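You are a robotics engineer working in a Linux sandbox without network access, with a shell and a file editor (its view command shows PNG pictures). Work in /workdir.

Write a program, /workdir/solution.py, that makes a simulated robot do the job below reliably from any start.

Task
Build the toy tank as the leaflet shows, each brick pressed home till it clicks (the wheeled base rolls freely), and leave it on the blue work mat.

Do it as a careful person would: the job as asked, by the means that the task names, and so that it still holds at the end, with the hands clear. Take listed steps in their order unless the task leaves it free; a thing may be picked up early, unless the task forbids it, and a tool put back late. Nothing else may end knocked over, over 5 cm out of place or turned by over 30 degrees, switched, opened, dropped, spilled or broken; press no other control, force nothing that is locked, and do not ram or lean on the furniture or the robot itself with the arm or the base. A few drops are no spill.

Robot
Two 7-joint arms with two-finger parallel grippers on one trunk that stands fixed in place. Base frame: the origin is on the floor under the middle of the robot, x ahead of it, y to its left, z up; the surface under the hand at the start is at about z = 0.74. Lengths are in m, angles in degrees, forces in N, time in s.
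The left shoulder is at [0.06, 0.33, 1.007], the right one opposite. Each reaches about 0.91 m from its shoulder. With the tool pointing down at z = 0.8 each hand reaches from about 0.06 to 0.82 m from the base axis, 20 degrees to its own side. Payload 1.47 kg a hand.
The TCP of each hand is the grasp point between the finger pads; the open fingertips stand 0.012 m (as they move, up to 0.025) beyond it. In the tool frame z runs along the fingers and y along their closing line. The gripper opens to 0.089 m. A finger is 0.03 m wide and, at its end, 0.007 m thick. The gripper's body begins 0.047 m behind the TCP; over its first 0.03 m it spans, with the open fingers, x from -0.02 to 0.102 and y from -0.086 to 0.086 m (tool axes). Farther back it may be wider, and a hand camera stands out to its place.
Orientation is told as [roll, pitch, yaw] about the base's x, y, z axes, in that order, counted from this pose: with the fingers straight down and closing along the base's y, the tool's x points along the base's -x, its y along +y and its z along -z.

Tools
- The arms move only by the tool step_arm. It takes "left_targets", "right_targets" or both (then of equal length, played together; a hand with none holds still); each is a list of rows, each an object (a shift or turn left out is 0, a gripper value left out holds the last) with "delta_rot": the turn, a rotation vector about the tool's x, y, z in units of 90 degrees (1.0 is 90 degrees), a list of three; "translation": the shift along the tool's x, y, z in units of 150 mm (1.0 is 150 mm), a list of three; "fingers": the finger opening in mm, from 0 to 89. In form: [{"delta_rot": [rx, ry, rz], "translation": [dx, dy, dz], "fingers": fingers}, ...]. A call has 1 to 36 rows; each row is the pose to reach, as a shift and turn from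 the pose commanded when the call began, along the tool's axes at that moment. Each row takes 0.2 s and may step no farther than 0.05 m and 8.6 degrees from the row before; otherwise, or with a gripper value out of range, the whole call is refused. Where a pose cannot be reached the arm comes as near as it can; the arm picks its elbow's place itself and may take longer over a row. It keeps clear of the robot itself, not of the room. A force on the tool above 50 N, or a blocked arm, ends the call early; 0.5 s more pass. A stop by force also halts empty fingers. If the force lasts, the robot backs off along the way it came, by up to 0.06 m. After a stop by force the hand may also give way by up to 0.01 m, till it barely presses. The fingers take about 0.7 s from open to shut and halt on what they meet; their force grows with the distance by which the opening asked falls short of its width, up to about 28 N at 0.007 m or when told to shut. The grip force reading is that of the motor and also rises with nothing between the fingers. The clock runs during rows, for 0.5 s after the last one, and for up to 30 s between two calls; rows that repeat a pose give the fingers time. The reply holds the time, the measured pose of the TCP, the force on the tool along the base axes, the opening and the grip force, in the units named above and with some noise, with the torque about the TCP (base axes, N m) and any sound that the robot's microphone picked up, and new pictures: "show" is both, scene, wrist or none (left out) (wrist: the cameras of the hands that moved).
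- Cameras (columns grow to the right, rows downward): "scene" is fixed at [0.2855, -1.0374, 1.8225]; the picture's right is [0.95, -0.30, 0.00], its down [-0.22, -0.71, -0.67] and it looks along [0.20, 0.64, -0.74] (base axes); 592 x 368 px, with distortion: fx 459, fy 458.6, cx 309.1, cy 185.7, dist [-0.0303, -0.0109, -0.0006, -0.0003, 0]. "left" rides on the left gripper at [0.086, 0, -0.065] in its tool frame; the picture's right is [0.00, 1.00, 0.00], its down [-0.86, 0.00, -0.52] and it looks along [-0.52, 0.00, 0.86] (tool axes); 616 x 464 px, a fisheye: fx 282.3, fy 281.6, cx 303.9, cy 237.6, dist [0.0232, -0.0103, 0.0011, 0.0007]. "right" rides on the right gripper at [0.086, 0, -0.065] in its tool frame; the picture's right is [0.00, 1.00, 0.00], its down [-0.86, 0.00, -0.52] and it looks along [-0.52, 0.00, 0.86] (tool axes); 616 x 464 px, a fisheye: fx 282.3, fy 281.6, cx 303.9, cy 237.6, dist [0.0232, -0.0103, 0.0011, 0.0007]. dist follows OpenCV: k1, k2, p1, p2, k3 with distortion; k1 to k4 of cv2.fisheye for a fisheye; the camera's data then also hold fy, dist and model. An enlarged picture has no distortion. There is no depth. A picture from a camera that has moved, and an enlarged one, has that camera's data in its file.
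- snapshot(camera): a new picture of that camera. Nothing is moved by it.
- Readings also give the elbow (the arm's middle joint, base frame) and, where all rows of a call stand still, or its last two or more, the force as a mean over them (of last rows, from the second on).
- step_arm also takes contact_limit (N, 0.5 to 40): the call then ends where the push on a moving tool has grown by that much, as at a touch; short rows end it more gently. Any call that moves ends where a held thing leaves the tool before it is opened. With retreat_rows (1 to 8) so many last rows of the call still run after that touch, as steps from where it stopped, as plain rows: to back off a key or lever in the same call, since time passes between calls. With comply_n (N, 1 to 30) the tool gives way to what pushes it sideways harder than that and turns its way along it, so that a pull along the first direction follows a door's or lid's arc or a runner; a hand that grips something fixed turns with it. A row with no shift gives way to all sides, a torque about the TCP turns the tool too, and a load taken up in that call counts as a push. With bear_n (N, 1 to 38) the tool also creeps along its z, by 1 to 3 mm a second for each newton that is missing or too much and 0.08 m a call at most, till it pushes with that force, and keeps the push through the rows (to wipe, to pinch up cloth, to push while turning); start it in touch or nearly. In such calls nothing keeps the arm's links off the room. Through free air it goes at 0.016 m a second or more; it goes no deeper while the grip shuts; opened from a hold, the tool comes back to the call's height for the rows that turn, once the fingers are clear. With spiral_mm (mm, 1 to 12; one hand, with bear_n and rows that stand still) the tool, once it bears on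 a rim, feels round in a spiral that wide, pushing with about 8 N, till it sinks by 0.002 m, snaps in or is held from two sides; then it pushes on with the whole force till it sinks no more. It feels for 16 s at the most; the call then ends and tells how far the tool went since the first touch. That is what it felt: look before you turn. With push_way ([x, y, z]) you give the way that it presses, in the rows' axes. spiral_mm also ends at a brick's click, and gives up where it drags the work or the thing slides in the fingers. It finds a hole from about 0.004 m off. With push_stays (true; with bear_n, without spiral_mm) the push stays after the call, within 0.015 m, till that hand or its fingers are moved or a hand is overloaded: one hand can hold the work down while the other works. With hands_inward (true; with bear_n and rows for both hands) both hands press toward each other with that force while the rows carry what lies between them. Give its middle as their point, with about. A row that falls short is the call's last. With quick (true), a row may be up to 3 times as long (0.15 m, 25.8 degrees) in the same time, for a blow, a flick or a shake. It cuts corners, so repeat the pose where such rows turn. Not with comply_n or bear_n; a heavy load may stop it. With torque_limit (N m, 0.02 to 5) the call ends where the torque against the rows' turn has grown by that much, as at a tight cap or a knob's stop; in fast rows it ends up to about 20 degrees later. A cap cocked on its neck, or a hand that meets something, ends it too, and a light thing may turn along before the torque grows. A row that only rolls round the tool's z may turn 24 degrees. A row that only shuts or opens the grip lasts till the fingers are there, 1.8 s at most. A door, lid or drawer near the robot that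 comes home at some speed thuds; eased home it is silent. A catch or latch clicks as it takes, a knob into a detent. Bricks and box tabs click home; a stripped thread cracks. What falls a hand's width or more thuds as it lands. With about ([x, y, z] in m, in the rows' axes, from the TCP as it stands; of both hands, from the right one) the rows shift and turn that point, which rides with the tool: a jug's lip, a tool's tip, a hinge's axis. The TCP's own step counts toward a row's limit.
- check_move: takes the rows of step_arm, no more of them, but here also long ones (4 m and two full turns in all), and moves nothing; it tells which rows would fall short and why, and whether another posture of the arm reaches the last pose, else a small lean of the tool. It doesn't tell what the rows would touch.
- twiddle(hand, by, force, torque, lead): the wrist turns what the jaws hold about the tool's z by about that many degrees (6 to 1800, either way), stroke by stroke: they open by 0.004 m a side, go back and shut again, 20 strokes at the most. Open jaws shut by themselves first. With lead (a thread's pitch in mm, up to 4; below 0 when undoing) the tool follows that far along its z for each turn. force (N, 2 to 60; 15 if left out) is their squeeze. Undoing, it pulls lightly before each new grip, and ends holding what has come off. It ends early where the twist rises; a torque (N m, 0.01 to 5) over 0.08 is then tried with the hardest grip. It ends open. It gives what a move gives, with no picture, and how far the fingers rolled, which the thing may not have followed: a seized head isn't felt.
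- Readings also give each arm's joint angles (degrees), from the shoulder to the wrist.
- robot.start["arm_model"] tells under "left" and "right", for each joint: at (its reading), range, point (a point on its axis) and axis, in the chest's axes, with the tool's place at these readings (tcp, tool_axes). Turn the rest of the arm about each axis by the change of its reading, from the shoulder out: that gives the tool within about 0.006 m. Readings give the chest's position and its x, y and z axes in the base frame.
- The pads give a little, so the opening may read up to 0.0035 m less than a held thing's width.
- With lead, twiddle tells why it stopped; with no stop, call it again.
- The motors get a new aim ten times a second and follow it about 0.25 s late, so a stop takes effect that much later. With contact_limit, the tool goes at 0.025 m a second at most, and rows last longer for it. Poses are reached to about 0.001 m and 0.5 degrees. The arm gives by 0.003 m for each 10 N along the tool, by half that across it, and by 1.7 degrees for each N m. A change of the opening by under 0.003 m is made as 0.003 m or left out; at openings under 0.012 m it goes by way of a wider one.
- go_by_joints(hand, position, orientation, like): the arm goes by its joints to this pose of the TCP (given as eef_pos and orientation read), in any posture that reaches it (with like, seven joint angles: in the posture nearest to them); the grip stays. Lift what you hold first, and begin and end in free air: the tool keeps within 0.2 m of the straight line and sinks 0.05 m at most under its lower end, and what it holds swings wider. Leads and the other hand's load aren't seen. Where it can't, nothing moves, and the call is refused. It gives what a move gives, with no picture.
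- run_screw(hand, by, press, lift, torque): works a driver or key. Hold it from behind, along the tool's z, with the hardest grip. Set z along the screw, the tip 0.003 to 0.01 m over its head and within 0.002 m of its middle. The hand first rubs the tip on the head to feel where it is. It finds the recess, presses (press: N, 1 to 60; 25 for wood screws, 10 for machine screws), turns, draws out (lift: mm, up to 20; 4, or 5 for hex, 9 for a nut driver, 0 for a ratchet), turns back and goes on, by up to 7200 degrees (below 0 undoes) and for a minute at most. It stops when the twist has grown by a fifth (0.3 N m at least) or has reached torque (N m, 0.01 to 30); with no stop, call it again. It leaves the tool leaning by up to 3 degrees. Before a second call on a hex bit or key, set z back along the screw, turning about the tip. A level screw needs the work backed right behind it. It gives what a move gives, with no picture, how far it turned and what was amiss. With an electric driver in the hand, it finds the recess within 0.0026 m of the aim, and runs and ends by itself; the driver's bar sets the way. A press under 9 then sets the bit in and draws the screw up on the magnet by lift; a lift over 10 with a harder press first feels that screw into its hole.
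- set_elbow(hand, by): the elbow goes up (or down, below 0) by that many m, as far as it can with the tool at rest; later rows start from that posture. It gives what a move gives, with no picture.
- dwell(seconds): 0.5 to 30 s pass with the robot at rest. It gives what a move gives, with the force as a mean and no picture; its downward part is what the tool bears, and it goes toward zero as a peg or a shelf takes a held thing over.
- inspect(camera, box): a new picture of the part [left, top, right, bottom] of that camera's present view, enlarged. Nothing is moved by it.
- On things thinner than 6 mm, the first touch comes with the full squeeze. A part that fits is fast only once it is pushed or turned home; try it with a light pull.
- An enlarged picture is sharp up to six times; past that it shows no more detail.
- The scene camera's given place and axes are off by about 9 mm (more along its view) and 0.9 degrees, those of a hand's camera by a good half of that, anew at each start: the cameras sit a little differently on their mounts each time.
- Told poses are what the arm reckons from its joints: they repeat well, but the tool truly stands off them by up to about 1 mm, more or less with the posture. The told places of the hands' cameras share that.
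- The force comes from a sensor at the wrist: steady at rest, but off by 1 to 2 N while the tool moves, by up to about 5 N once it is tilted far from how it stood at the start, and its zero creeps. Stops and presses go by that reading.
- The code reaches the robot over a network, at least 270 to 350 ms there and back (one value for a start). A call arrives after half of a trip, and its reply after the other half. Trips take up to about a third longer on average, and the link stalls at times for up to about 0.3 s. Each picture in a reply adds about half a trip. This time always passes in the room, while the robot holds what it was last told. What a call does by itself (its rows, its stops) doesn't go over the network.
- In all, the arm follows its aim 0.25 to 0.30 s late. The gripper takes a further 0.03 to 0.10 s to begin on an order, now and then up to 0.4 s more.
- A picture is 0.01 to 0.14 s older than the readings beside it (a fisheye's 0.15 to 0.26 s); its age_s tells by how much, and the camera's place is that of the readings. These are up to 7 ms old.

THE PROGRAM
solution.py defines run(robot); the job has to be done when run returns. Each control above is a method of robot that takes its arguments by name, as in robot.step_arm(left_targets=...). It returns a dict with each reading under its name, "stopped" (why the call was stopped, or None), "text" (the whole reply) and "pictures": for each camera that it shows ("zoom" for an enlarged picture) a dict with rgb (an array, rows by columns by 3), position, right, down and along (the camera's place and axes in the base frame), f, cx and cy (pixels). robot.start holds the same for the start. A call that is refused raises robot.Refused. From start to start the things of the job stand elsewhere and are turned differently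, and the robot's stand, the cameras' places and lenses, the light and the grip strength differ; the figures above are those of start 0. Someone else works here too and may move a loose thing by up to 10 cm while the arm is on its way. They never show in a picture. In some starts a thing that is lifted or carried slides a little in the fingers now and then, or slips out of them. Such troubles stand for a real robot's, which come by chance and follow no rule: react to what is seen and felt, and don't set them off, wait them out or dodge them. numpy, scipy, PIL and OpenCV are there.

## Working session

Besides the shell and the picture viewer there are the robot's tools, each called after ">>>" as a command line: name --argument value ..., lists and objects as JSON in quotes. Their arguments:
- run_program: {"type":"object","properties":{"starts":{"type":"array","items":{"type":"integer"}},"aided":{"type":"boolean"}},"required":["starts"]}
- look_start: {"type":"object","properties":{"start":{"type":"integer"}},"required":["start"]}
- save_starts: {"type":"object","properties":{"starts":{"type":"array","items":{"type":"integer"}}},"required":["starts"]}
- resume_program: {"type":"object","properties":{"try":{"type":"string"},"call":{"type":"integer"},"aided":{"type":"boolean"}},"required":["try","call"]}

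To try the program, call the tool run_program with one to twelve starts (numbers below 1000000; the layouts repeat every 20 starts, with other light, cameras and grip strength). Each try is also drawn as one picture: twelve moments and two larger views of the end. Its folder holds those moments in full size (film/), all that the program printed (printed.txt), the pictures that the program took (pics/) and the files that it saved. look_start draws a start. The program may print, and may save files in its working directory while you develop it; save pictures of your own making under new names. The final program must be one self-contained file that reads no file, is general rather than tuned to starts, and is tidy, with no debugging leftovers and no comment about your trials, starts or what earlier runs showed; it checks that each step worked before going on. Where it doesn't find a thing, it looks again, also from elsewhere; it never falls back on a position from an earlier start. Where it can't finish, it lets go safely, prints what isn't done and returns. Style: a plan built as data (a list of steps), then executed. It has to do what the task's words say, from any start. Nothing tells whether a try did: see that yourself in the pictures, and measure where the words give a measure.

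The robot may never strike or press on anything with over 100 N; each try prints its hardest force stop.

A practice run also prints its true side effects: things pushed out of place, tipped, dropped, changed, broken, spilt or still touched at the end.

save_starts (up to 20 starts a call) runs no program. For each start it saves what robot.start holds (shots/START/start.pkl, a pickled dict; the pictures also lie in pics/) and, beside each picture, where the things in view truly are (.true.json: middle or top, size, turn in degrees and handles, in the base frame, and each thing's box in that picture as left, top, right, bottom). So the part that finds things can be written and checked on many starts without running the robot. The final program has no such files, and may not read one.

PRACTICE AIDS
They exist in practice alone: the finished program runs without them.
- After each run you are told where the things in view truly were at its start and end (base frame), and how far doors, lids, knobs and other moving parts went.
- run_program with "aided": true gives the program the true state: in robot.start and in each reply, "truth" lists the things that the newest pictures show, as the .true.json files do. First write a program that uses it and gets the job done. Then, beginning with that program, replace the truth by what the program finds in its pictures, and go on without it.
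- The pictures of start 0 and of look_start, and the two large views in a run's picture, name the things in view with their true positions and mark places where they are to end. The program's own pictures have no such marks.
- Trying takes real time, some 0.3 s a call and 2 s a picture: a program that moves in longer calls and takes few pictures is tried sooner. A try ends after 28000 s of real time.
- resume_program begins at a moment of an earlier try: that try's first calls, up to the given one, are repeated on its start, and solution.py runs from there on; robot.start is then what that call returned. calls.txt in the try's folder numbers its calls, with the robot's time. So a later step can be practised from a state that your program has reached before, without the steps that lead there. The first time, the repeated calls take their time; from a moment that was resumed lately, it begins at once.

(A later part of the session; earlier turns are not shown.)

>>> run_program --starts '[131,132,134,135,136,137,138,139,142,144,148,153]'

```text
start 131: the program ran to its end; ended at 1304 s after 660 calls; force stops 0; side effects: none; picture: runs/073_start131/film.png
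truly, at the start (base frame, m): blue work mat top [0.5, -0.2, 0.742], turned -90.0 degrees; dark grey wheeled base middle [0.564, -0.53, 0.758], turned -167.0 degrees; black two-by-six building plate middle [0.545, 0.016, 0.745], turned 56.0 degrees; black two-by-six building plate middle [0.368, -0.116, 0.747], turned 6.0 degrees; black two-by-six building plate middle [0.534, -0.409, 0.745], turned 137.0 degrees; green two-by-six brick middle [0.6, 0.202, 0.752], turned 79.0 degrees; green two-by-six brick middle [0.509, 0.191, 0.752], turned -149.0 degrees; yellow round brick middle [0.449, -0.052, 0.752], turned -163.0 degrees; yellow round brick middle [0.306, -0.648, 0.752], turned 117.0 degrees; green two-by-four sloped brick middle [0.449, 0.072, 0.752], turned 108.0 degrees; beige two-by-four building plate middle [0.37, -0.588, 0.745], turned 42.0 degrees; grey round brick middle [0.33, -0.275, 0.752], turned 164.0 degrees; light green two-by-four sloped brick middle [0.526, -0.672, 0.752], turned 45.0 degrees; light green two-by-four brick middle [0.454, 0.32, 0.752], turned 143.0 degrees; brown round brick middle [0.443, -0.675, 0.752], turned -173.0 degrees; dark grey one-by-eight brick middle [0.321, -0.446, 0.752], turned 68.0 degrees
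truly, at the end (base frame, m): dark grey wheeled base middle [0.491, -0.224, 0.76], turned -78.0 degrees; black two-by-six building plate middle [0.5, -0.271, 0.779], turned 11.0 degrees; black two-by-six building plate middle [0.491, -0.224, 0.779], turned -169.0 degrees; black two-by-six building plate middle [0.481, -0.177, 0.779], turned -168.0 degrees; green two-by-six brick middle [0.519, -0.202, 0.792], turned 102.0 degrees; green two-by-six brick middle [0.456, -0.215, 0.792], turned -78.0 degrees; yellow round brick middle [0.541, -0.271, 0.792], turned 178.0 degrees; yellow round brick middle [0.463, -0.287, 0.792], turned 174.0 degrees; green two-by-four sloped brick middle [0.501, -0.271, 0.792], turned -79.0 degrees; beige two-by-four building plate middle [0.481, -0.177, 0.805], turned 12.0 degrees; grey round brick middle [0.491, -0.265, 0.811], turned -155.0 degrees; light green two-by-four sloped brick middle [0.494, -0.24, 0.811], turned -79.0 degrees; light green two-by-four brick middle [0.488, -0.208, 0.811], turned -169.0 degrees; brown round brick middle [0.481, -0.177, 0.818], turned 12.0 degrees; dark grey one-by-eight brick middle [0.49, -0.257, 0.831], turned -78.0 degrees; light green one-by-three brick middle [0.497, -0.215, 0.831], turned -78.0 degrees
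The tank stands on the mat, and all 19 parts clicked home.

start 132: the program ran to its end; ended at 2294 s after 1265 calls; force stops 0; side effects: none; picture: runs/073_start132/film.png
truly, at the start (base frame, m): blue work mat top [0.65, -0.1, 0.742], turned -90.0 degrees; dark grey wheeled base middle [0.769, -0.469, 0.758], turned -42.0 degrees; black two-by-six building plate middle [0.726, 0.189, 0.745], turned -3.0 degrees; black two-by-six building plate middle [0.61, 0.047, 0.747], turned 10.0 degrees; black two-by-six building plate middle [0.505, -0.309, 0.745], turned -7.0 degrees; green two-by-six brick middle [0.847, 0.259, 0.752], turned -118.0 degrees; green two-by-six brick middle [0.613, 0.232, 0.752], turned -126.0 degrees; yellow round brick middle [0.611, 0.138, 0.752], turned 78.0 degrees; yellow round brick middle [0.445, -0.185, 0.752], turned -45.0 degrees; green two-by-four sloped brick middle [0.506, 0.197, 0.752], turned -58.0 degrees; beige two-by-four building plate middle [0.623, -0.352, 0.745], turned 24.0 degrees; grey round brick middle [0.689, 0.111, 0.752], turned 133.0 degrees; light green two-by-four sloped brick middle [0.448, -0.08, 0.752], turned 155.0 degrees; light green two-by-four brick middle [0.591, 0.36, 0.752], turned 26.0 degrees; brown round brick middle [0.505, -0.217, 0.752], turned 83.0 degrees; dark grey one-by-eight brick middle [0.584, -0.517, 0.752], turned 55.0 degrees
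truly, at the end (base frame, m): blue work mat top [0.65, -0.1, 0.742], turned -90.0 degrees; dark grey wheeled base middle [0.64, -0.128, 0.76], turned -69.0 degrees; black two-by-six building plate middle [0.658, -0.172, 0.779], turned -159.0 degrees; black two-by-six building plate middle [0.623, -0.083, 0.779], turned -158.0 degrees; black two-by-six building plate middle [0.64, -0.128, 0.779], turned 21.0 degrees; green two-by-six brick middle [0.664, -0.101, 0.792], turned -69.0 degrees; green two-by-six brick middle [0.605, -0.124, 0.792], turned -69.0 degrees; yellow round brick middle [0.698, -0.165, 0.792], turned 70.0 degrees; yellow round brick middle [0.624, -0.194, 0.792], turned 7.0 degrees; green two-by-four sloped brick middle [0.658, -0.172, 0.792], turned -69.0 degrees; beige two-by-four building plate middle [0.623, -0.083, 0.805], turned 22.0 degrees; grey round brick middle [0.648, -0.168, 0.811], turned 139.0 degrees; light green two-by-four sloped brick middle [0.646, -0.143, 0.811], turned -69.0 degrees; light green two-by-four brick middle [0.635, -0.113, 0.811], turned 22.0 degrees; brown round brick middle [0.623, -0.083, 0.818], turned 22.0 degrees; dark grey one-by-eight brick middle [0.645, -0.16, 0.831], turned 112.0 degrees
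The tank stands on the mat with all parts flush. Clicks that were not heard: 1.

start 134: the program ran to its end; ended at 1433 s after 750 calls; force stops 0; side effects: none; picture: runs/073_start134/film.png
truly, at the start (base frame, m): blue work mat top [0.55, -0.15, 0.742], turned -90.0 degrees; dark grey wheeled base middle [0.608, -0.422, 0.758], turned -177.0 degrees; black two-by-six building plate middle [0.617, 0.084, 0.745], turned 89.0 degrees; black two-by-six building plate middle [0.383, 0.043, 0.745], turned -83.0 degrees; black two-by-six building plate middle [0.383, -0.511, 0.745], turned 24.0 degrees; green two-by-six brick middle [0.512, 0.37, 0.752], turned -50.0 degrees; green two-by-six brick middle [0.383, 0.325, 0.752], turned 6.0 degrees; yellow round brick middle [0.429, 0.273, 0.752], turned 70.0 degrees; yellow round brick middle [0.357, -0.292, 0.752], turned -171.0 degrees; green two-by-four sloped brick middle [0.559, 0.224, 0.752], turned -57.0 degrees; beige two-by-four building plate middle [0.549, -0.32, 0.745], turned 42.0 degrees; grey round brick middle [0.347, 0.243, 0.752], turned 156.0 degrees; light green two-by-four sloped brick middle [0.395, -0.077, 0.752], turned 13.0 degrees; light green two-by-four brick middle [0.721, 0.197, 0.752], turned -64.0 degrees; brown round brick middle [0.566, -0.515, 0.752], turned 129.0 degrees; dark grey one-by-eight brick middle [0.465, -0.309, 0.753], turned 73.0 degrees
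truly, at the end (base frame, m): blue work mat top [0.55, -0.15, 0.742], turned -90.0 degrees; dark grey wheeled base middle [0.569, -0.111, 0.76], turned -67.0 degrees; black two-by-six building plate middle [0.588, -0.156, 0.779], turned 23.0 degrees; black two-by-six building plate middle [0.551, -0.067, 0.779], turned -157.0 degrees; black two-by-six building plate middle [0.569, -0.111, 0.779], turned 23.0 degrees; green two-by-six brick middle [0.593, -0.084, 0.792], turned 113.0 degrees; green two-by-six brick middle [0.534, -0.109, 0.792], turned 113.0 degrees; yellow round brick middle [0.628, -0.148, 0.792], turned 47.0 degrees; yellow round brick middle [0.554, -0.178, 0.792], turned -149.0 degrees; green two-by-four sloped brick middle [0.588, -0.156, 0.792], turned -67.0 degrees; beige two-by-four building plate middle [0.551, -0.067, 0.805], turned 23.0 degrees; grey round brick middle [0.577, -0.151, 0.811], turned 133.0 degrees; light green two-by-four sloped brick middle [0.576, -0.126, 0.811], turned -67.0 degrees; light green two-by-four brick middle [0.563, -0.097, 0.811], turned 23.0 degrees; brown round brick middle [0.551, -0.067, 0.818], turned -68.0 degrees; dark grey one-by-eight brick middle [0.574, -0.144, 0.831], turned 113.0 degrees
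The tank stands on the mat, and all 19 parts clicked home.

start 135: the program ran to its end; ended at 1561 s after 809 calls; force stops 0; side effects: none; picture: runs/073_start135/film.png
truly, at the start (base frame, m): blue work mat top [0.6, -0.05, 0.742], turned -90.0 degrees; dark grey wheeled base middle [0.668, -0.402, 0.758], turned 129.0 degrees; black two-by-six building plate middle [0.666, 0.136, 0.745], turned 159.0 degrees; black two-by-six building plate middle [0.423, -0.084, 0.745], turned 66.0 degrees; black two-by-six building plate middle [0.481, -0.329, 0.745], turned -90.0 degrees; green two-by-six brick middle [0.439, 0.423, 0.752], turned -74.0 degrees; green two-by-six brick middle [0.551, 0.218, 0.752], turned 45.0 degrees; yellow round brick middle [0.437, 0.042, 0.752], turned -123.0 degrees; yellow round brick middle [0.385, -0.3, 0.752], turned 145.0 degrees; green two-by-four sloped brick middle [0.623, 0.357, 0.752], turned 5.0 degrees; beige two-by-four building plate middle [0.55, -0.486, 0.745], turned -109.0 degrees; grey round brick middle [0.391, 0.136, 0.752], turned 159.0 degrees; light green two-by-four sloped brick middle [0.598, -0.262, 0.752], turned 104.0 degrees; light green two-by-four brick middle [0.452, 0.321, 0.752], turned -99.0 degrees; brown round brick middle [0.477, -0.463, 0.752], turned 22.0 degrees; dark grey one-by-eight brick middle [0.425, -0.313, 0.752], turned 92.0 degrees
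truly, at the end (base frame, m): blue work mat top [0.6, -0.05, 0.742], turned -90.0 degrees; dark grey wheeled base middle [0.597, -0.068, 0.76], turned 115.0 degrees; black two-by-six building plate middle [0.617, -0.111, 0.779], turned 25.0 degrees; black two-by-six building plate middle [0.577, -0.024, 0.779], turned 25.0 degrees; black two-by-six building plate middle [0.597, -0.068, 0.779], turned -155.0 degrees; green two-by-six brick middle [0.619, -0.04, 0.792], turned -65.0 degrees; green two-by-six brick middle [0.561, -0.067, 0.792], turned 115.0 degrees; yellow round brick middle [0.657, -0.101, 0.792], turned -144.0 degrees; yellow round brick middle [0.584, -0.135, 0.792], turned 170.0 degrees; green two-by-four sloped brick middle [0.617, -0.111, 0.792], turned -65.0 degrees; beige two-by-four building plate middle [0.577, -0.024, 0.805], turned -155.0 degrees; grey round brick middle [0.607, -0.107, 0.811], turned 124.0 degrees; light green two-by-four sloped brick middle [0.604, -0.082, 0.811], turned -65.0 degrees; light green two-by-four brick middle [0.59, -0.053, 0.811], turned 25.0 degrees; brown round brick middle [0.577, -0.024, 0.818], turned 115.0 degrees; dark grey one-by-eight brick middle [0.603, -0.1, 0.83], turned 115.0 degrees
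The tank stands on the mat, and all 19 parts clicked home.

start 136: the program ran to its end; ended at 1502 s after 783 calls; force stops 0; side effects: none; picture: runs/073_start136/film.png
truly, at the start (base frame, m): blue work mat top [0.6, -0.1, 0.742], turned -90.0 degrees; dark grey wheeled base middle [0.651, -0.409, 0.758], turned 25.0 degrees; black two-by-six building plate middle [0.57, 0.38, 0.745], turned -111.0 degrees; black two-by-six building plate middle [0.808, 0.155, 0.745], turned 173.0 degrees; black two-by-six building plate middle [0.658, -0.265, 0.747], turned 80.0 degrees; green two-by-six brick middle [0.594, 0.19, 0.752], turned -91.0 degrees; green two-by-six brick middle [0.5, 0.159, 0.752], turned -171.0 degrees; yellow round brick middle [0.409, 0.046, 0.752], turned -76.0 degrees; yellow round brick middle [0.487, -0.303, 0.752], turned 30.0 degrees; green two-by-four sloped brick middle [0.517, 0.082, 0.752], turned -99.0 degrees; beige two-by-four building plate middle [0.455, -0.582, 0.745], turned 169.0 degrees; grey round brick middle [0.433, 0.005, 0.752], turned 35.0 degrees; light green two-by-four sloped brick middle [0.423, -0.278, 0.752], turned 30.0 degrees; light green two-by-four brick middle [0.438, 0.243, 0.752], turned 81.0 degrees; brown round brick middle [0.614, -0.546, 0.752], turned 174.0 degrees; dark grey one-by-eight brick middle [0.512, -0.477, 0.752], turned -89.0 degrees
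truly, at the end (base frame, m): blue work mat top [0.6, -0.1, 0.742], turned -90.0 degrees; dark grey wheeled base middle [0.587, -0.077, 0.76], turned 116.0 degrees; black two-by-six building plate middle [0.566, -0.034, 0.779], turned -154.0 degrees; black two-by-six building plate middle [0.609, -0.12, 0.779], turned -154.0 degrees; black two-by-six building plate middle [0.587, -0.077, 0.779], turned 26.0 degrees; green two-by-six brick middle [0.609, -0.049, 0.792], turned -64.0 degrees; green two-by-six brick middle [0.552, -0.077, 0.792], turned -64.0 degrees; yellow round brick middle [0.648, -0.11, 0.792], turned -95.0 degrees; yellow round brick middle [0.576, -0.145, 0.792], turned 57.0 degrees; green two-by-four sloped brick middle [0.609, -0.12, 0.792], turned -64.0 degrees; beige two-by-four building plate middle [0.566, -0.034, 0.805], turned -154.0 degrees; grey round brick middle [0.598, -0.117, 0.811], turned 17.0 degrees; light green two-by-four sloped brick middle [0.595, -0.092, 0.811], turned -64.0 degrees; light green two-by-four brick middle [0.58, -0.063, 0.811], turned -154.0 degrees; brown round brick middle [0.566, -0.034, 0.818], turned -63.0 degrees; dark grey one-by-eight brick middle [0.595, -0.109, 0.831], turned 116.0 degrees
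The tank stands on the mat, and all 19 parts clicked home.

start 137: the program ran to its end; ended at 1510 s after 769 calls; force stops 0; side effects: none; picture: runs/073_start137/film.png
truly, at the start (base frame, m): blue work mat top [0.55, -0.1, 0.742], turned -90.0 degrees; dark grey wheeled base middle [0.571, -0.479, 0.758], turned -87.0 degrees; black two-by-six building plate middle [0.422, 0.058, 0.747], turned 130.0 degrees; black two-by-six building plate middle [0.55, 0.061, 0.745], turned -5.0 degrees; black two-by-six building plate middle [0.396, -0.272, 0.745], turned -166.0 degrees; green two-by-six brick middle [0.718, 0.172, 0.752], turned 43.0 degrees; green two-by-six brick middle [0.519, 0.354, 0.752], turned 160.0 degrees; yellow round brick middle [0.35, -0.093, 0.752], turned -116.0 degrees; yellow round brick middle [0.399, -0.113, 0.752], turned 118.0 degrees; green two-by-four sloped brick middle [0.38, 0.168, 0.752], turned -136.0 degrees; beige two-by-four building plate middle [0.504, -0.295, 0.745], turned 55.0 degrees; grey round brick middle [0.613, 0.173, 0.752], turned -168.0 degrees; light green two-by-four sloped brick middle [0.393, -0.531, 0.752], turned -77.0 degrees; light green two-by-four brick middle [0.44, 0.274, 0.752], turned -148.0 degrees; brown round brick middle [0.407, -0.465, 0.752], turned -46.0 degrees; dark grey one-by-eight brick middle [0.465, -0.42, 0.752], turned 88.0 degrees
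truly, at the end (base frame, m): dark grey wheeled base middle [0.538, -0.11, 0.76], turned -66.0 degrees; black two-by-six building plate middle [0.518, -0.066, 0.779], turned 24.0 degrees; black two-by-six building plate middle [0.558, -0.154, 0.779], turned 24.0 degrees; black two-by-six building plate middle [0.538, -0.11, 0.779], turned -156.0 degrees; green two-by-six brick middle [0.56, -0.082, 0.792], turned 114.0 degrees; green two-by-six brick middle [0.502, -0.109, 0.792], turned -66.0 degrees; yellow round brick middle [0.524, -0.178, 0.792], turned -136.0 degrees; yellow round brick middle [0.597, -0.145, 0.792], turned -8.0 degrees; green two-by-four sloped brick middle [0.558, -0.154, 0.792], turned -66.0 degrees; beige two-by-four building plate middle [0.518, -0.066, 0.805], turned 24.0 degrees; grey round brick middle [0.547, -0.15, 0.811], turned 171.0 degrees; light green two-by-four sloped brick middle [0.544, -0.125, 0.811], turned -66.0 degrees; light green two-by-four brick middle [0.531, -0.096, 0.811], turned -156.0 degrees; brown round brick middle [0.518, -0.066, 0.818], turned 114.0 degrees; dark grey one-by-eight brick middle [0.544, -0.143, 0.83], turned -66.0 degrees; light green one-by-three brick middle [0.542, -0.1, 0.831], turned 114.0 degrees
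The tank stands on the mat, and all 19 parts clicked home.

start 138: the program ran to its end; ended at 1417 s after 761 calls; force stops 0; side effects: none; picture: runs/073_start138/film.png
truly, at the start (base frame, m): blue work mat top [0.5, -0.1, 0.742], turned -90.0 degrees; dark grey wheeled base middle [0.615, -0.508, 0.758], turned 112.0 degrees; black two-by-six building plate middle [0.459, 0.104, 0.745], turned -66.0 degrees; black two-by-six building plate middle [0.439, 0.231, 0.745], turned -177.0 degrees; black two-by-six building plate middle [0.417, -0.442, 0.745], turned 73.0 degrees; green two-by-six brick middle [0.366, 0.349, 0.752], turned -151.0 degrees; green two-by-six brick middle [0.564, 0.085, 0.752], turned -25.0 degrees; yellow round brick middle [0.351, 0.151, 0.752], turned -48.0 degrees; yellow round brick middle [0.434, -0.348, 0.752], turned -81.0 degrees; green two-by-four sloped brick middle [0.333, 0.242, 0.752], turned 3.0 degrees; beige two-by-four building plate middle [0.334, -0.502, 0.745], turned -107.0 degrees; grey round brick middle [0.279, -0.044, 0.752], turned 112.0 degrees; light green two-by-four sloped brick middle [0.542, -0.292, 0.752], turned 170.0 degrees; light green two-by-four brick middle [0.624, 0.281, 0.752], turned 136.0 degrees; brown round brick middle [0.492, -0.412, 0.752], turned -115.0 degrees; dark grey one-by-eight brick middle [0.357, -0.163, 0.753], turned 46.0 degrees
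truly, at the end (base frame, m): dark grey wheeled base middle [0.48, -0.118, 0.76], turned 115.0 degrees; black two-by-six building plate middle [0.46, -0.074, 0.779], turned -154.0 degrees; black two-by-six building plate middle [0.501, -0.161, 0.779], turned -155.0 degrees; black two-by-six building plate middle [0.481, -0.118, 0.779], turned -155.0 degrees; green two-by-six brick middle [0.503, -0.089, 0.792], turned -64.0 degrees; green two-by-six brick middle [0.445, -0.117, 0.792], turned -65.0 degrees; yellow round brick middle [0.541, -0.151, 0.792], turned -82.0 degrees; yellow round brick middle [0.469, -0.186, 0.792], turned -73.0 degrees; green two-by-four sloped brick middle [0.501, -0.161, 0.792], turned -65.0 degrees; beige two-by-four building plate middle [0.46, -0.074, 0.805], turned 25.0 degrees; grey round brick middle [0.491, -0.157, 0.811], turned 91.0 degrees; light green two-by-four sloped brick middle [0.487, -0.132, 0.811], turned -65.0 degrees; light green two-by-four brick middle [0.474, -0.103, 0.811], turned -154.0 degrees; brown round brick middle [0.46, -0.074, 0.818], turned 25.0 degrees; dark grey one-by-eight brick middle [0.487, -0.15, 0.831], turned 116.0 degrees; light green one-by-three brick middle [0.484, -0.107, 0.831], turned 115.0 degrees
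The tank stands on the mat, and all 19 parts clicked home.

start 139: the program ran to its end; ended at 1419 s after 722 calls; force stops 0; side effects: none; picture: runs/073_start139/film.png
truly, at the start (base frame, m): blue work mat top [0.65, -0.2, 0.742], turned -90.0 degrees; dark grey wheeled base middle [0.72, -0.576, 0.758], turned 86.0 degrees; black two-by-six building plate middle [0.633, 0.218, 0.745], turned 87.0 degrees; black two-by-six building plate middle [0.626, 0.065, 0.745], turned 146.0 degrees; black two-by-six building plate middle [0.742, -0.408, 0.745], turned 93.0 degrees; green two-by-six brick middle [0.731, 0.234, 0.752], turned -136.0 degrees; green two-by-six brick middle [0.5, -0.154, 0.753], turned -64.0 degrees; yellow round brick middle [0.547, 0.219, 0.752], turned -57.0 degrees; yellow round brick middle [0.605, -0.514, 0.752], turned 136.0 degrees; green two-by-four sloped brick middle [0.484, -0.014, 0.752], turned -174.0 degrees; beige two-by-four building plate middle [0.598, -0.615, 0.745], turned 125.0 degrees; grey round brick middle [0.483, -0.075, 0.752], turned 136.0 degrees; light green two-by-four sloped brick middle [0.488, -0.405, 0.752], turned 39.0 degrees; light green two-by-four brick middle [0.484, 0.183, 0.752], turned -116.0 degrees; brown round brick middle [0.481, -0.311, 0.752], turned -79.0 degrees; dark grey one-by-eight brick middle [0.597, -0.418, 0.752], turned -153.0 degrees
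truly, at the end (base frame, m): dark grey wheeled base middle [0.622, -0.225, 0.76], turned 100.0 degrees; black two-by-six building plate middle [0.63, -0.273, 0.779], turned 10.0 degrees; black two-by-six building plate middle [0.613, -0.178, 0.779], turned -170.0 degrees; black two-by-six building plate middle [0.622, -0.225, 0.779], turned -170.0 degrees; green two-by-six brick middle [0.65, -0.204, 0.792], turned -80.0 degrees; green two-by-six brick middle [0.587, -0.215, 0.792], turned 100.0 degrees; yellow round brick middle [0.671, -0.273, 0.792], turned -77.0 degrees; yellow round brick middle [0.592, -0.288, 0.792], turned 162.0 degrees; green two-by-four sloped brick middle [0.63, -0.273, 0.792], turned -80.0 degrees; beige two-by-four building plate middle [0.613, -0.178, 0.805], turned -170.0 degrees; grey round brick middle [0.621, -0.266, 0.811], turned 117.0 degrees; light green two-by-four sloped brick middle [0.624, -0.241, 0.811], turned -80.0 degrees; light green two-by-four brick middle [0.619, -0.21, 0.811], turned 10.0 degrees; brown round brick middle [0.613, -0.178, 0.818], turned 101.0 degrees; dark grey one-by-eight brick middle [0.62, -0.258, 0.831], turned -80.0 degrees; light green one-by-three brick middle [0.628, -0.216, 0.831], turned 100.0 degrees
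The tank stands on the mat, and all 19 parts clicked home.

start 142: the program ran to its end; ended at 1344 s after 701 calls; force stops 0; side effects: none; picture: runs/073_start142/film.png
truly, at the start (base frame, m): blue work mat top [0.45, -0.1, 0.742], turned -90.0 degrees; dark grey wheeled base middle [0.613, -0.382, 0.758], turned 103.0 degrees; black two-by-six building plate middle [0.534, 0.213, 0.745], turned 10.0 degrees; black two-by-six building plate middle [0.346, 0.2, 0.745], turned -105.0 degrees; black two-by-six building plate middle [0.296, -0.335, 0.745], turned 126.0 degrees; green two-by-six brick middle [0.329, 0.315, 0.752], turned -99.0 degrees; green two-by-six brick middle [0.463, 0.082, 0.752], turned -179.0 degrees; yellow round brick middle [0.334, 0.453, 0.752], turned 101.0 degrees; yellow round brick middle [0.372, -0.383, 0.752], turned -85.0 degrees; green two-by-four sloped brick middle [0.286, -0.016, 0.752], turned -94.0 degrees; beige two-by-four building plate middle [0.458, -0.551, 0.745], turned -159.0 degrees; grey round brick middle [0.249, 0.202, 0.752], turned 117.0 degrees; light green two-by-four sloped brick middle [0.48, -0.4, 0.752], turned 79.0 degrees; light green two-by-four brick middle [0.263, 0.107, 0.752], turned -76.0 degrees; brown round brick middle [0.266, -0.437, 0.752], turned -130.0 degrees; dark grey one-by-eight brick middle [0.264, -0.143, 0.752], turned 130.0 degrees
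truly, at the end (base frame, m): dark grey wheeled base middle [0.45, -0.122, 0.76], turned 117.0 degrees; black two-by-six building plate middle [0.472, -0.164, 0.779], turned -153.0 degrees; black two-by-six building plate middle [0.429, -0.079, 0.779], turned -153.0 degrees; black two-by-six building plate middle [0.45, -0.122, 0.779], turned -153.0 degrees; green two-by-six brick middle [0.472, -0.093, 0.792], turned -63.0 degrees; green two-by-six brick middle [0.415, -0.122, 0.792], turned -63.0 degrees; yellow round brick middle [0.511, -0.153, 0.792], turned 83.0 degrees; yellow round brick middle [0.44, -0.19, 0.792], turned -43.0 degrees; green two-by-four sloped brick middle [0.472, -0.164, 0.792], turned -63.0 degrees; beige two-by-four building plate middle [0.429, -0.079, 0.805], turned -153.0 degrees; grey round brick middle [0.461, -0.161, 0.811], turned 69.0 degrees; light green two-by-four sloped brick middle [0.458, -0.136, 0.811], turned -63.0 degrees; light green two-by-four brick middle [0.443, -0.107, 0.811], turned 27.0 degrees; brown round brick middle [0.429, -0.079, 0.818], turned 27.0 degrees; dark grey one-by-eight brick middle [0.458, -0.154, 0.831], turned 117.0 degrees; light green one-by-three brick middle [0.454, -0.111, 0.83], turned -63.0 degrees
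The tank stands on the mat, and all 19 parts clicked home.

start 144: the program ran to its end; ended at 1735 s after 910 calls; force stops 0; side effects: none; picture: runs/073_start144/film.png
truly, at the start (base frame, m): blue work mat top [0.55, 0.0, 0.742], turned -90.0 degrees; dark grey wheeled base middle [0.605, -0.284, 0.758], turned -70.0 degrees; black two-by-six building plate middle [0.576, 0.433, 0.745], turned 43.0 degrees; black two-by-six building plate middle [0.413, 0.064, 0.747], turned 5.0 degrees; black two-by-six building plate middle [0.534, -0.071, 0.747], turned -51.0 degrees; green two-by-six brick middle [0.392, 0.552, 0.752], turned 46.0 degrees; green two-by-six brick middle [0.641, 0.207, 0.752], turned -58.0 degrees; yellow round brick middle [0.555, 0.209, 0.752], turned 27.0 degrees; yellow round brick middle [0.366, -0.253, 0.752], turned -40.0 degrees; green two-by-four sloped brick middle [0.482, 0.202, 0.752], turned 97.0 degrees; beige two-by-four building plate middle [0.473, -0.363, 0.745], turned 89.0 degrees; grey round brick middle [0.484, 0.368, 0.752], turned 71.0 degrees; light green two-by-four sloped brick middle [0.404, -0.46, 0.752], turned 139.0 degrees; light green two-by-four brick middle [0.756, 0.307, 0.752], turned -50.0 degrees; brown round brick middle [0.556, -0.418, 0.752], turned 46.0 degrees; dark grey one-by-eight brick middle [0.362, -0.147, 0.752], turned -72.0 degrees
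truly, at the end (base frame, m): blue work mat top [0.55, 0.0, 0.742], turned -90.0 degrees; dark grey wheeled base middle [0.569, 0.033, 0.76], turned -56.0 degrees; black two-by-six building plate middle [0.596, -0.007, 0.779], turned 34.0 degrees; black two-by-six building plate middle [0.569, 0.033, 0.779], turned -146.0 degrees; black two-by-six building plate middle [0.542, 0.073, 0.779], turned 34.0 degrees; green two-by-six brick middle [0.587, 0.064, 0.792], turned -56.0 degrees; green two-by-six brick middle [0.534, 0.029, 0.792], turned 124.0 degrees; yellow round brick middle [0.633, 0.009, 0.792], turned 46.0 degrees; yellow round brick middle [0.567, -0.036, 0.792], turned -21.0 degrees; green two-by-four sloped brick middle [0.596, -0.007, 0.792], turned -56.0 degrees; beige two-by-four building plate middle [0.543, 0.073, 0.805], turned -146.0 degrees; grey round brick middle [0.585, -0.005, 0.811], turned 60.0 degrees; light green two-by-four sloped brick middle [0.578, 0.02, 0.811], turned -56.0 degrees; light green two-by-four brick middle [0.56, 0.046, 0.811], turned -146.0 degrees; brown round brick middle [0.543, 0.073, 0.818], turned -146.0 degrees; dark grey one-by-eight brick middle [0.58, 0.002, 0.831], turned -56.0 degrees
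The tank stands on the mat, and all 19 parts clicked home.

start 148: the program ran to its end; ended at 1355 s after 700 calls; force stops 0; side effects: none; picture: runs/073_start148/film.png
truly, at the start (base frame, m): blue work mat top [0.5, -0.1, 0.742], turned -90.0 degrees; dark grey wheeled base middle [0.652, -0.411, 0.758], turned -26.0 degrees; black two-by-six building plate middle [0.617, 0.111, 0.745], turned 67.0 degrees; black two-by-six building plate middle [0.37, 0.051, 0.745], turned -118.0 degrees; black two-by-six building plate middle [0.332, -0.233, 0.745], turned -145.0 degrees; green two-by-six brick middle [0.452, 0.184, 0.752], turned -8.0 degrees; green two-by-six brick middle [0.5, 0.104, 0.752], turned -19.0 degrees; yellow round brick middle [0.287, 0.136, 0.752], turned -134.0 degrees; yellow round brick middle [0.453, -0.419, 0.752], turned -137.0 degrees; green two-by-four sloped brick middle [0.32, -0.093, 0.752], turned -110.0 degrees; beige two-by-four building plate middle [0.531, -0.535, 0.745], turned -128.0 degrees; grey round brick middle [0.477, 0.311, 0.752], turned -32.0 degrees; light green two-by-four sloped brick middle [0.512, -0.309, 0.752], turned 111.0 degrees; light green two-by-four brick middle [0.388, 0.398, 0.752], turned -110.0 degrees; brown round brick middle [0.4, -0.333, 0.752], turned 124.0 degrees; dark grey one-by-eight brick middle [0.373, -0.535, 0.752], turned -102.0 degrees
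truly, at the end (base frame, m): dark grey wheeled base middle [0.496, -0.127, 0.76], turned -66.0 degrees; black two-by-six building plate middle [0.515, -0.171, 0.779], turned 24.0 degrees; black two-by-six building plate middle [0.477, -0.083, 0.779], turned -156.0 degrees; black two-by-six building plate middle [0.496, -0.127, 0.779], turned -156.0 degrees; green two-by-six brick middle [0.519, -0.099, 0.792], turned 114.0 degrees; green two-by-six brick middle [0.46, -0.125, 0.792], turned 114.0 degrees; yellow round brick middle [0.555, -0.162, 0.792], turned -170.0 degrees; yellow round brick middle [0.482, -0.194, 0.792], turned -84.0 degrees; green two-by-four sloped brick middle [0.515, -0.171, 0.792], turned -66.0 degrees; beige two-by-four building plate middle [0.477, -0.083, 0.805], turned -156.0 degrees; grey round brick middle [0.505, -0.167, 0.811], turned -53.0 degrees; light green two-by-four sloped brick middle [0.503, -0.142, 0.811], turned -66.0 degrees; light green two-by-four brick middle [0.49, -0.112, 0.811], turned 24.0 degrees; brown round brick middle [0.477, -0.083, 0.818], turned -156.0 degrees; dark grey one-by-eight brick middle [0.502, -0.159, 0.831], turned 114.0 degrees; light green one-by-three brick middle [0.5, -0.116, 0.831], turned -66.0 degrees
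The tank stands on the mat, and all 19 parts clicked home.

start 153: the program ran to its end; ended at 1333 s after 696 calls; force stops 0; side effects: none; picture: runs/073_start153/film.png
truly, at the start (base frame, m): blue work mat top [0.55, -0.15, 0.742], turned -90.0 degrees; dark grey wheeled base middle [0.597, -0.446, 0.758], turned -46.0 degrees; black two-by-six building plate middle [0.371, 0.051, 0.745], turned -123.0 degrees; black two-by-six building plate middle [0.358, -0.157, 0.745], turned 93.0 degrees; black two-by-six building plate middle [0.42, -0.3, 0.746], turned 6.0 degrees; green two-by-six brick middle [0.664, 0.249, 0.752], turned 102.0 degrees; green two-by-six brick middle [0.481, 0.117, 0.752], turned 82.0 degrees; yellow round brick middle [0.535, 0.029, 0.752], turned -28.0 degrees; yellow round brick middle [0.419, -0.579, 0.752], turned -152.0 degrees; green two-by-four sloped brick middle [0.419, 0.316, 0.752], turned 150.0 degrees; beige two-by-four building plate middle [0.47, -0.578, 0.745], turned 83.0 degrees; grey round brick middle [0.386, -0.075, 0.752], turned 100.0 degrees; light green two-by-four sloped brick middle [0.65, -0.3, 0.753], turned 0.0 degrees; light green two-by-four brick middle [0.385, 0.147, 0.752], turned 158.0 degrees; brown round brick middle [0.326, -0.277, 0.752], turned -44.0 degrees; dark grey one-by-eight brick middle [0.381, -0.431, 0.752], turned -5.0 degrees
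truly, at the end (base frame, m): dark grey wheeled base middle [0.535, -0.147, 0.76], turned -70.0 degrees; black two-by-six building plate middle [0.551, -0.192, 0.779], turned -160.0 degrees; black two-by-six building plate middle [0.535, -0.147, 0.779], turned 20.0 degrees; black two-by-six building plate middle [0.519, -0.102, 0.779], turned 20.0 degrees; green two-by-six brick middle [0.56, -0.121, 0.792], turned 110.0 degrees; green two-by-six brick middle [0.499, -0.143, 0.792], turned 110.0 degrees; yellow round brick middle [0.592, -0.186, 0.792], turned -38.0 degrees; yellow round brick middle [0.516, -0.213, 0.792], turned -102.0 degrees; green two-by-four sloped brick middle [0.551, -0.192, 0.792], turned -70.0 degrees; beige two-by-four building plate middle [0.519, -0.102, 0.805], turned -160.0 degrees; grey round brick middle [0.541, -0.187, 0.811], turned 89.0 degrees; light green two-by-four sloped brick middle [0.54, -0.162, 0.811], turned -70.0 degrees; light green two-by-four brick middle [0.53, -0.132, 0.811], turned -160.0 degrees; brown round brick middle [0.519, -0.102, 0.818], turned 20.0 degrees; dark grey one-by-eight brick middle [0.539, -0.179, 0.831], turned 110.0 degrees; light green one-by-three brick middle [0.54, -0.136, 0.831], turned 110.0 degrees
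The tank stands on the mat, and all 19 parts clicked home.
```

```bash
cd /workdir; cmp solution.py /tmp/final_062.py && echo same; wc -l solution.py; ls | head -50; ls -d */073* 073* 2>/dev/null | head -20
```

```text
same
2381 solution.py
__pycache__
dev
pics
runs
shots
solution.py
src
start0
v000_stray0.jpg
v000_stray1.jpg
runs/073_start131
runs/073_start132
runs/073_start134
runs/073_start135
runs/073_start136
runs/073_start137
runs/073_start138
runs/073_start139
runs/073_start142
runs/073_start144
runs/073_start148
runs/073_start153
```

```bash
cd /workdir; cat dev/mont.py; ls runs/073_start132 runs/073_start132/film; ls runs/073_start132/pics | tail -8; for d in runs/073_*; do echo $d; cat $d/printed.txt; done
```

```text
import sys
from PIL import Image
def mont(fs,out='/tmp/m.png',cols=3,size=None):
    ims=[Image.open(f).convert('RGB') for f in fs]
    if size: ims=[i.resize((size,int(size*i.height/i.width)),Image.LANCZOS) for i in ims]
    w=max(i.width for i in ims);h=max(i.height for i in ims)
    cols=min(cols,len(ims))
    W=Image.new('RGB',(w*cols,h*((len(ims)+cols-1)//cols)))
    for k,i in enumerate(ims): W.paste(i,((k%cols)*w,(k//cols)*h))
    W.save(out)
if __name__=='__main__':
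    mont(sys.argv[3:],cols=int(sys.argv[1]),size=int(sys.argv[2]) or None)
runs/073_start132:
calls.txt
film
film.png
pics
printed.txt
solution.py

runs/073_start132/film:
00_0s.png
01_49s.png
02_123s.png
03_196s.png
04_306s.png
05_590s.png
06_732s.png
07_1005s.png
08_1238s.png
09_1526s.png
10_2080s.png
11_2294s.png
970_zoom.json
970_zoom.png
984_zoom.json
984_zoom.png
986_zoom.json
986_zoom.png
995_zoom.json
995_zoom.png
runs/073_start131
The tank stands on the mat, and all 19 parts clicked home.
runs/073_start132
The tank stands on the mat with all parts flush. Clicks that were not heard: 1.
runs/073_start134
The tank stands on the mat, and all 19 parts clicked home.
runs/073_start135
The tank stands on the mat, and all 19 parts clicked home.
runs/073_start136
The tank stands on the mat, and all 19 parts clicked home.
runs/073_start137
The tank stands on the mat, and all 19 parts clicked home.
runs/073_start138
The tank stands on the mat, and all 19 parts clicked home.
runs/073_start139
The tank stands on the mat, and all 19 parts clicked home.
runs/073_start142
The tank stands on the mat, and all 19 parts clicked home.
runs/073_start144
The tank stands on the mat, and all 19 parts clicked home.
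runs/073_start148
The tank stands on the mat, and all 19 parts clicked home.
runs/073_start153
The tank stands on the mat, and all 19 parts clicked home.
```

```bash
cd /workdir; fs=""; for d in runs/073_*; do f=$(ls $d/pics/*_zoom.png | sort -V | tail -1); fs="$fs $f"; done; echo $fs; python dev/mont.py 4 400 $fs; grep -c click runs/073_start132/calls.txt; head -5 runs/073_start132/calls.txt
```

```text
runs/073_start131/pics/719_zoom.png runs/073_start132/pics/1335_zoom.png runs/073_start134/pics/813_zoom.png runs/073_start135/pics/868_zoom.png runs/073_start136/pics/846_zoom.png runs/073_start137/pics/829_zoom.png runs/073_start138/pics/821_zoom.png runs/073_start139/pics/782_zoom.png runs/073_start142/pics/759_zoom.png runs/073_start144/pics/975_zoom.png runs/073_start148/pics/758_zoom.png runs/073_start153/pics/753_zoom.png
0
1 0.2 s snapshot
2 0.6 s snapshot
3 2.0 s set_elbow
4 2.3 s snapshot
5 3.7 s set_elbow
```

View /tmp/m.png

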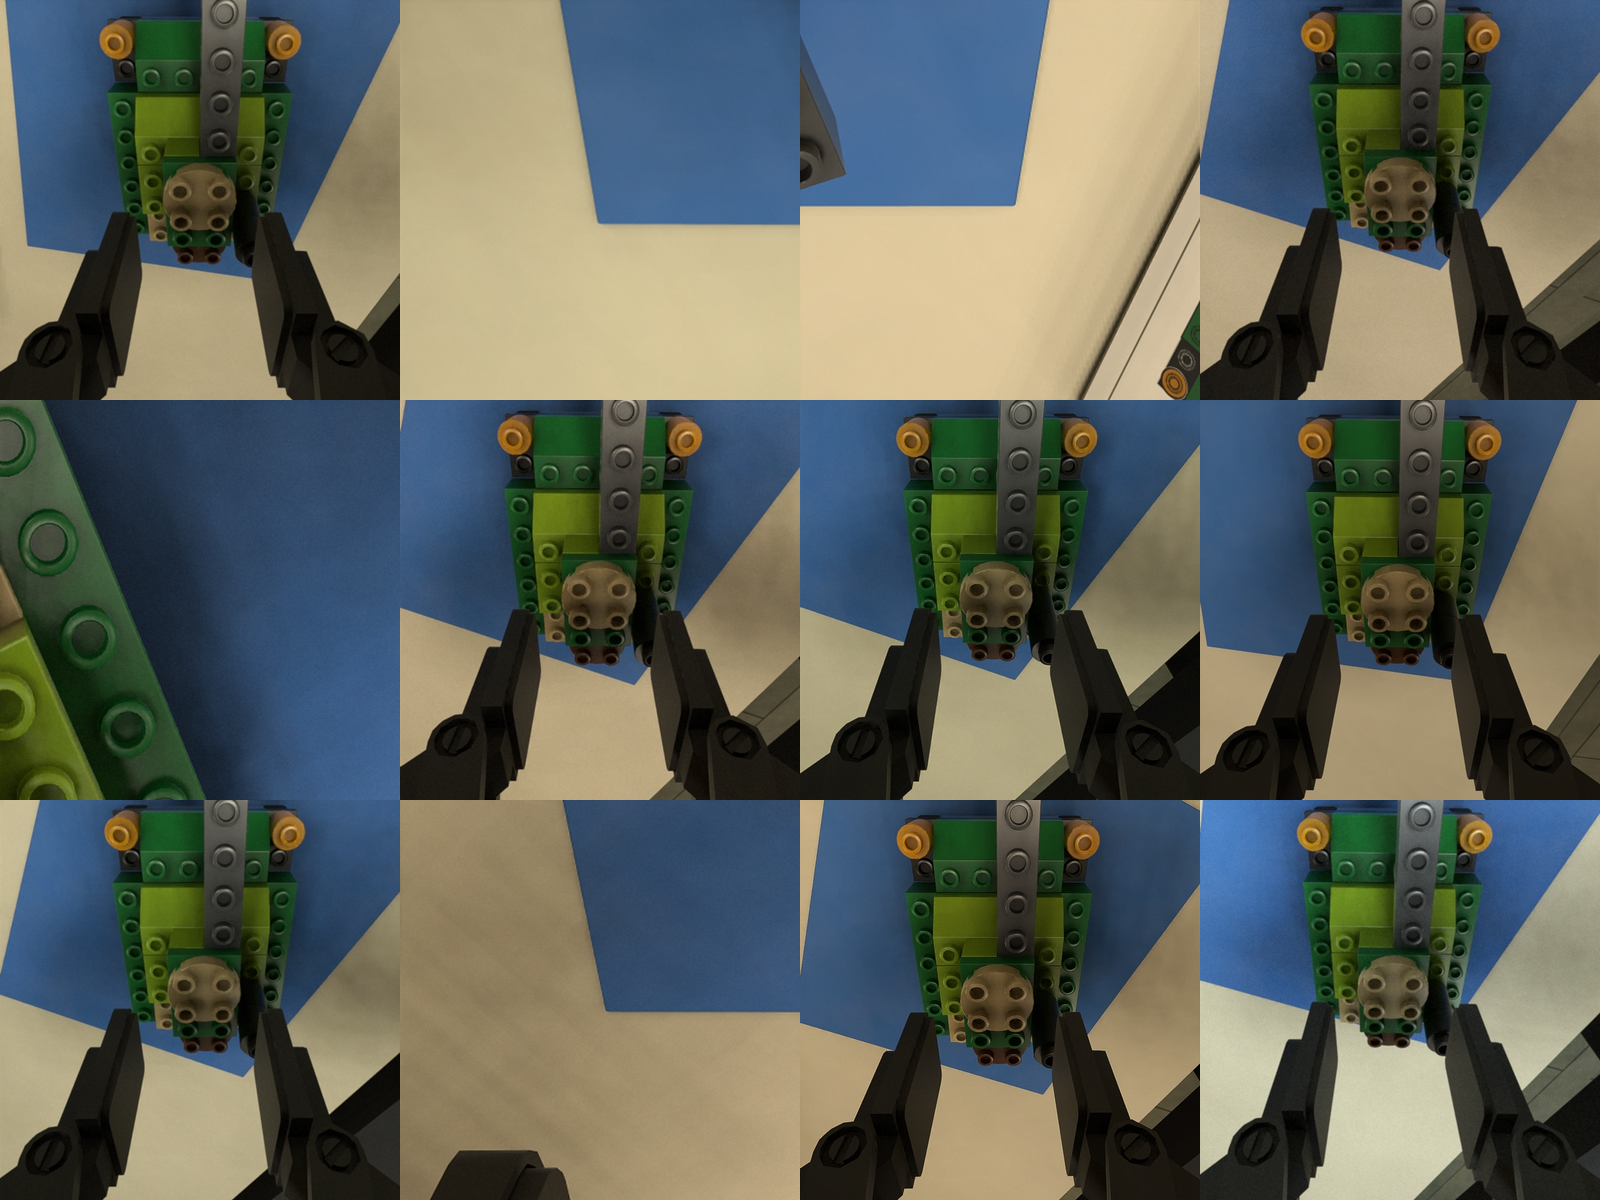

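View /workdir/runs/073_start132/film.png

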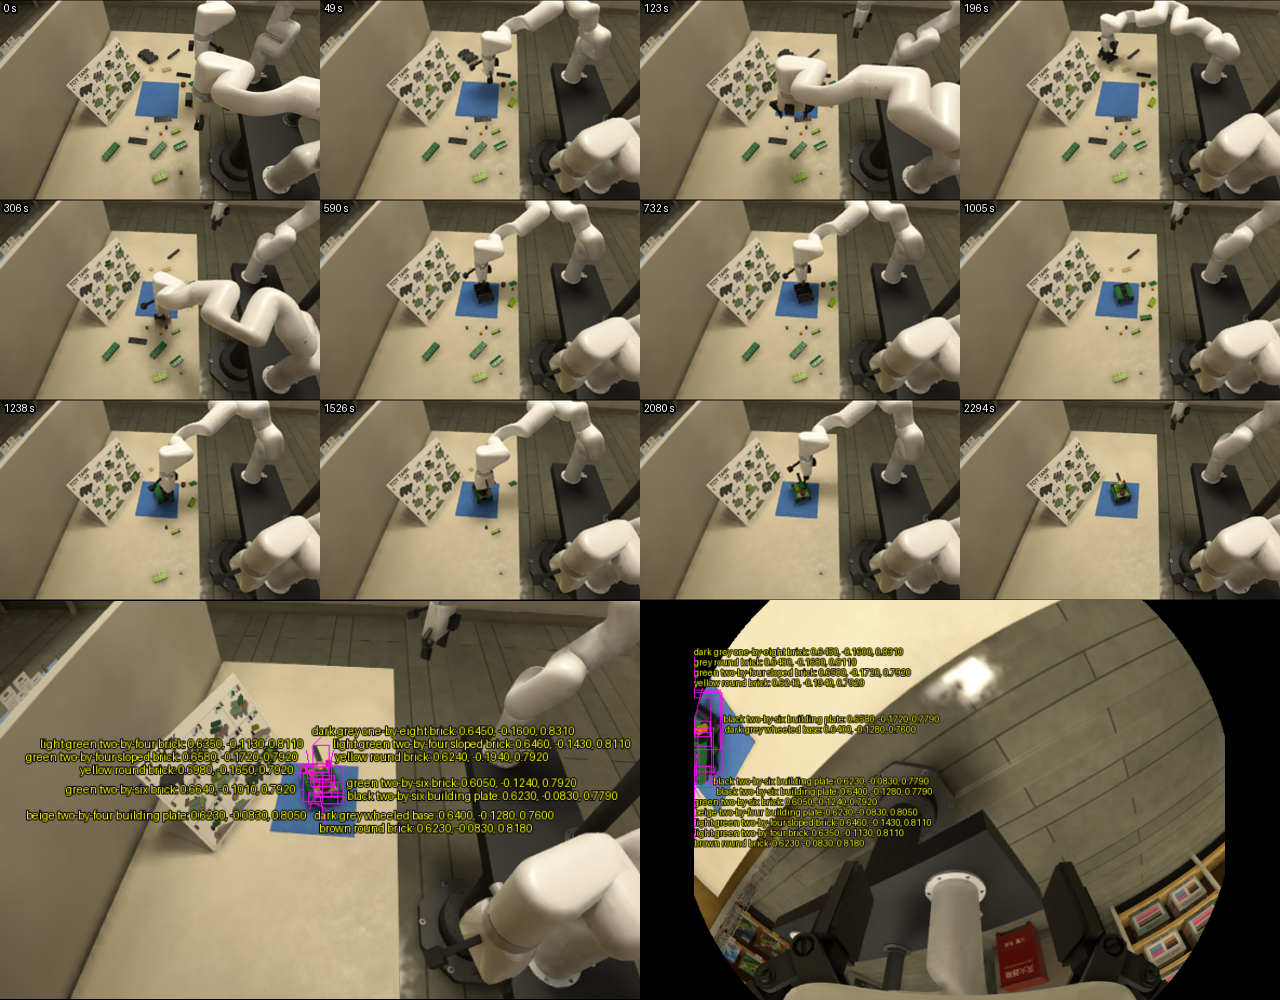

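```bash
cd /workdir; fs=""; for d in runs/073_*; do f=$(ls $d/film/11_*.png); fs="$fs $f"; done; echo $fs; python dev/mont.py 3 592 $fs; cp /tmp/m.png /tmp/m_end073.png
```

```text
runs/073_start131/film/11_1304s.png runs/073_start132/film/11_2294s.png runs/073_start134/film/11_1433s.png runs/073_start135/film/11_1561s.png runs/073_start136/film/11_1502s.png runs/073_start137/film/11_1510s.png runs/073_start138/film/11_1417s.png runs/073_start139/film/11_1419s.png runs/073_start142/film/11_1344s.png runs/073_start144/film/11_1735s.png runs/073_start148/film/11_1355s.png runs/073_start153/film/11_1333s.png
```

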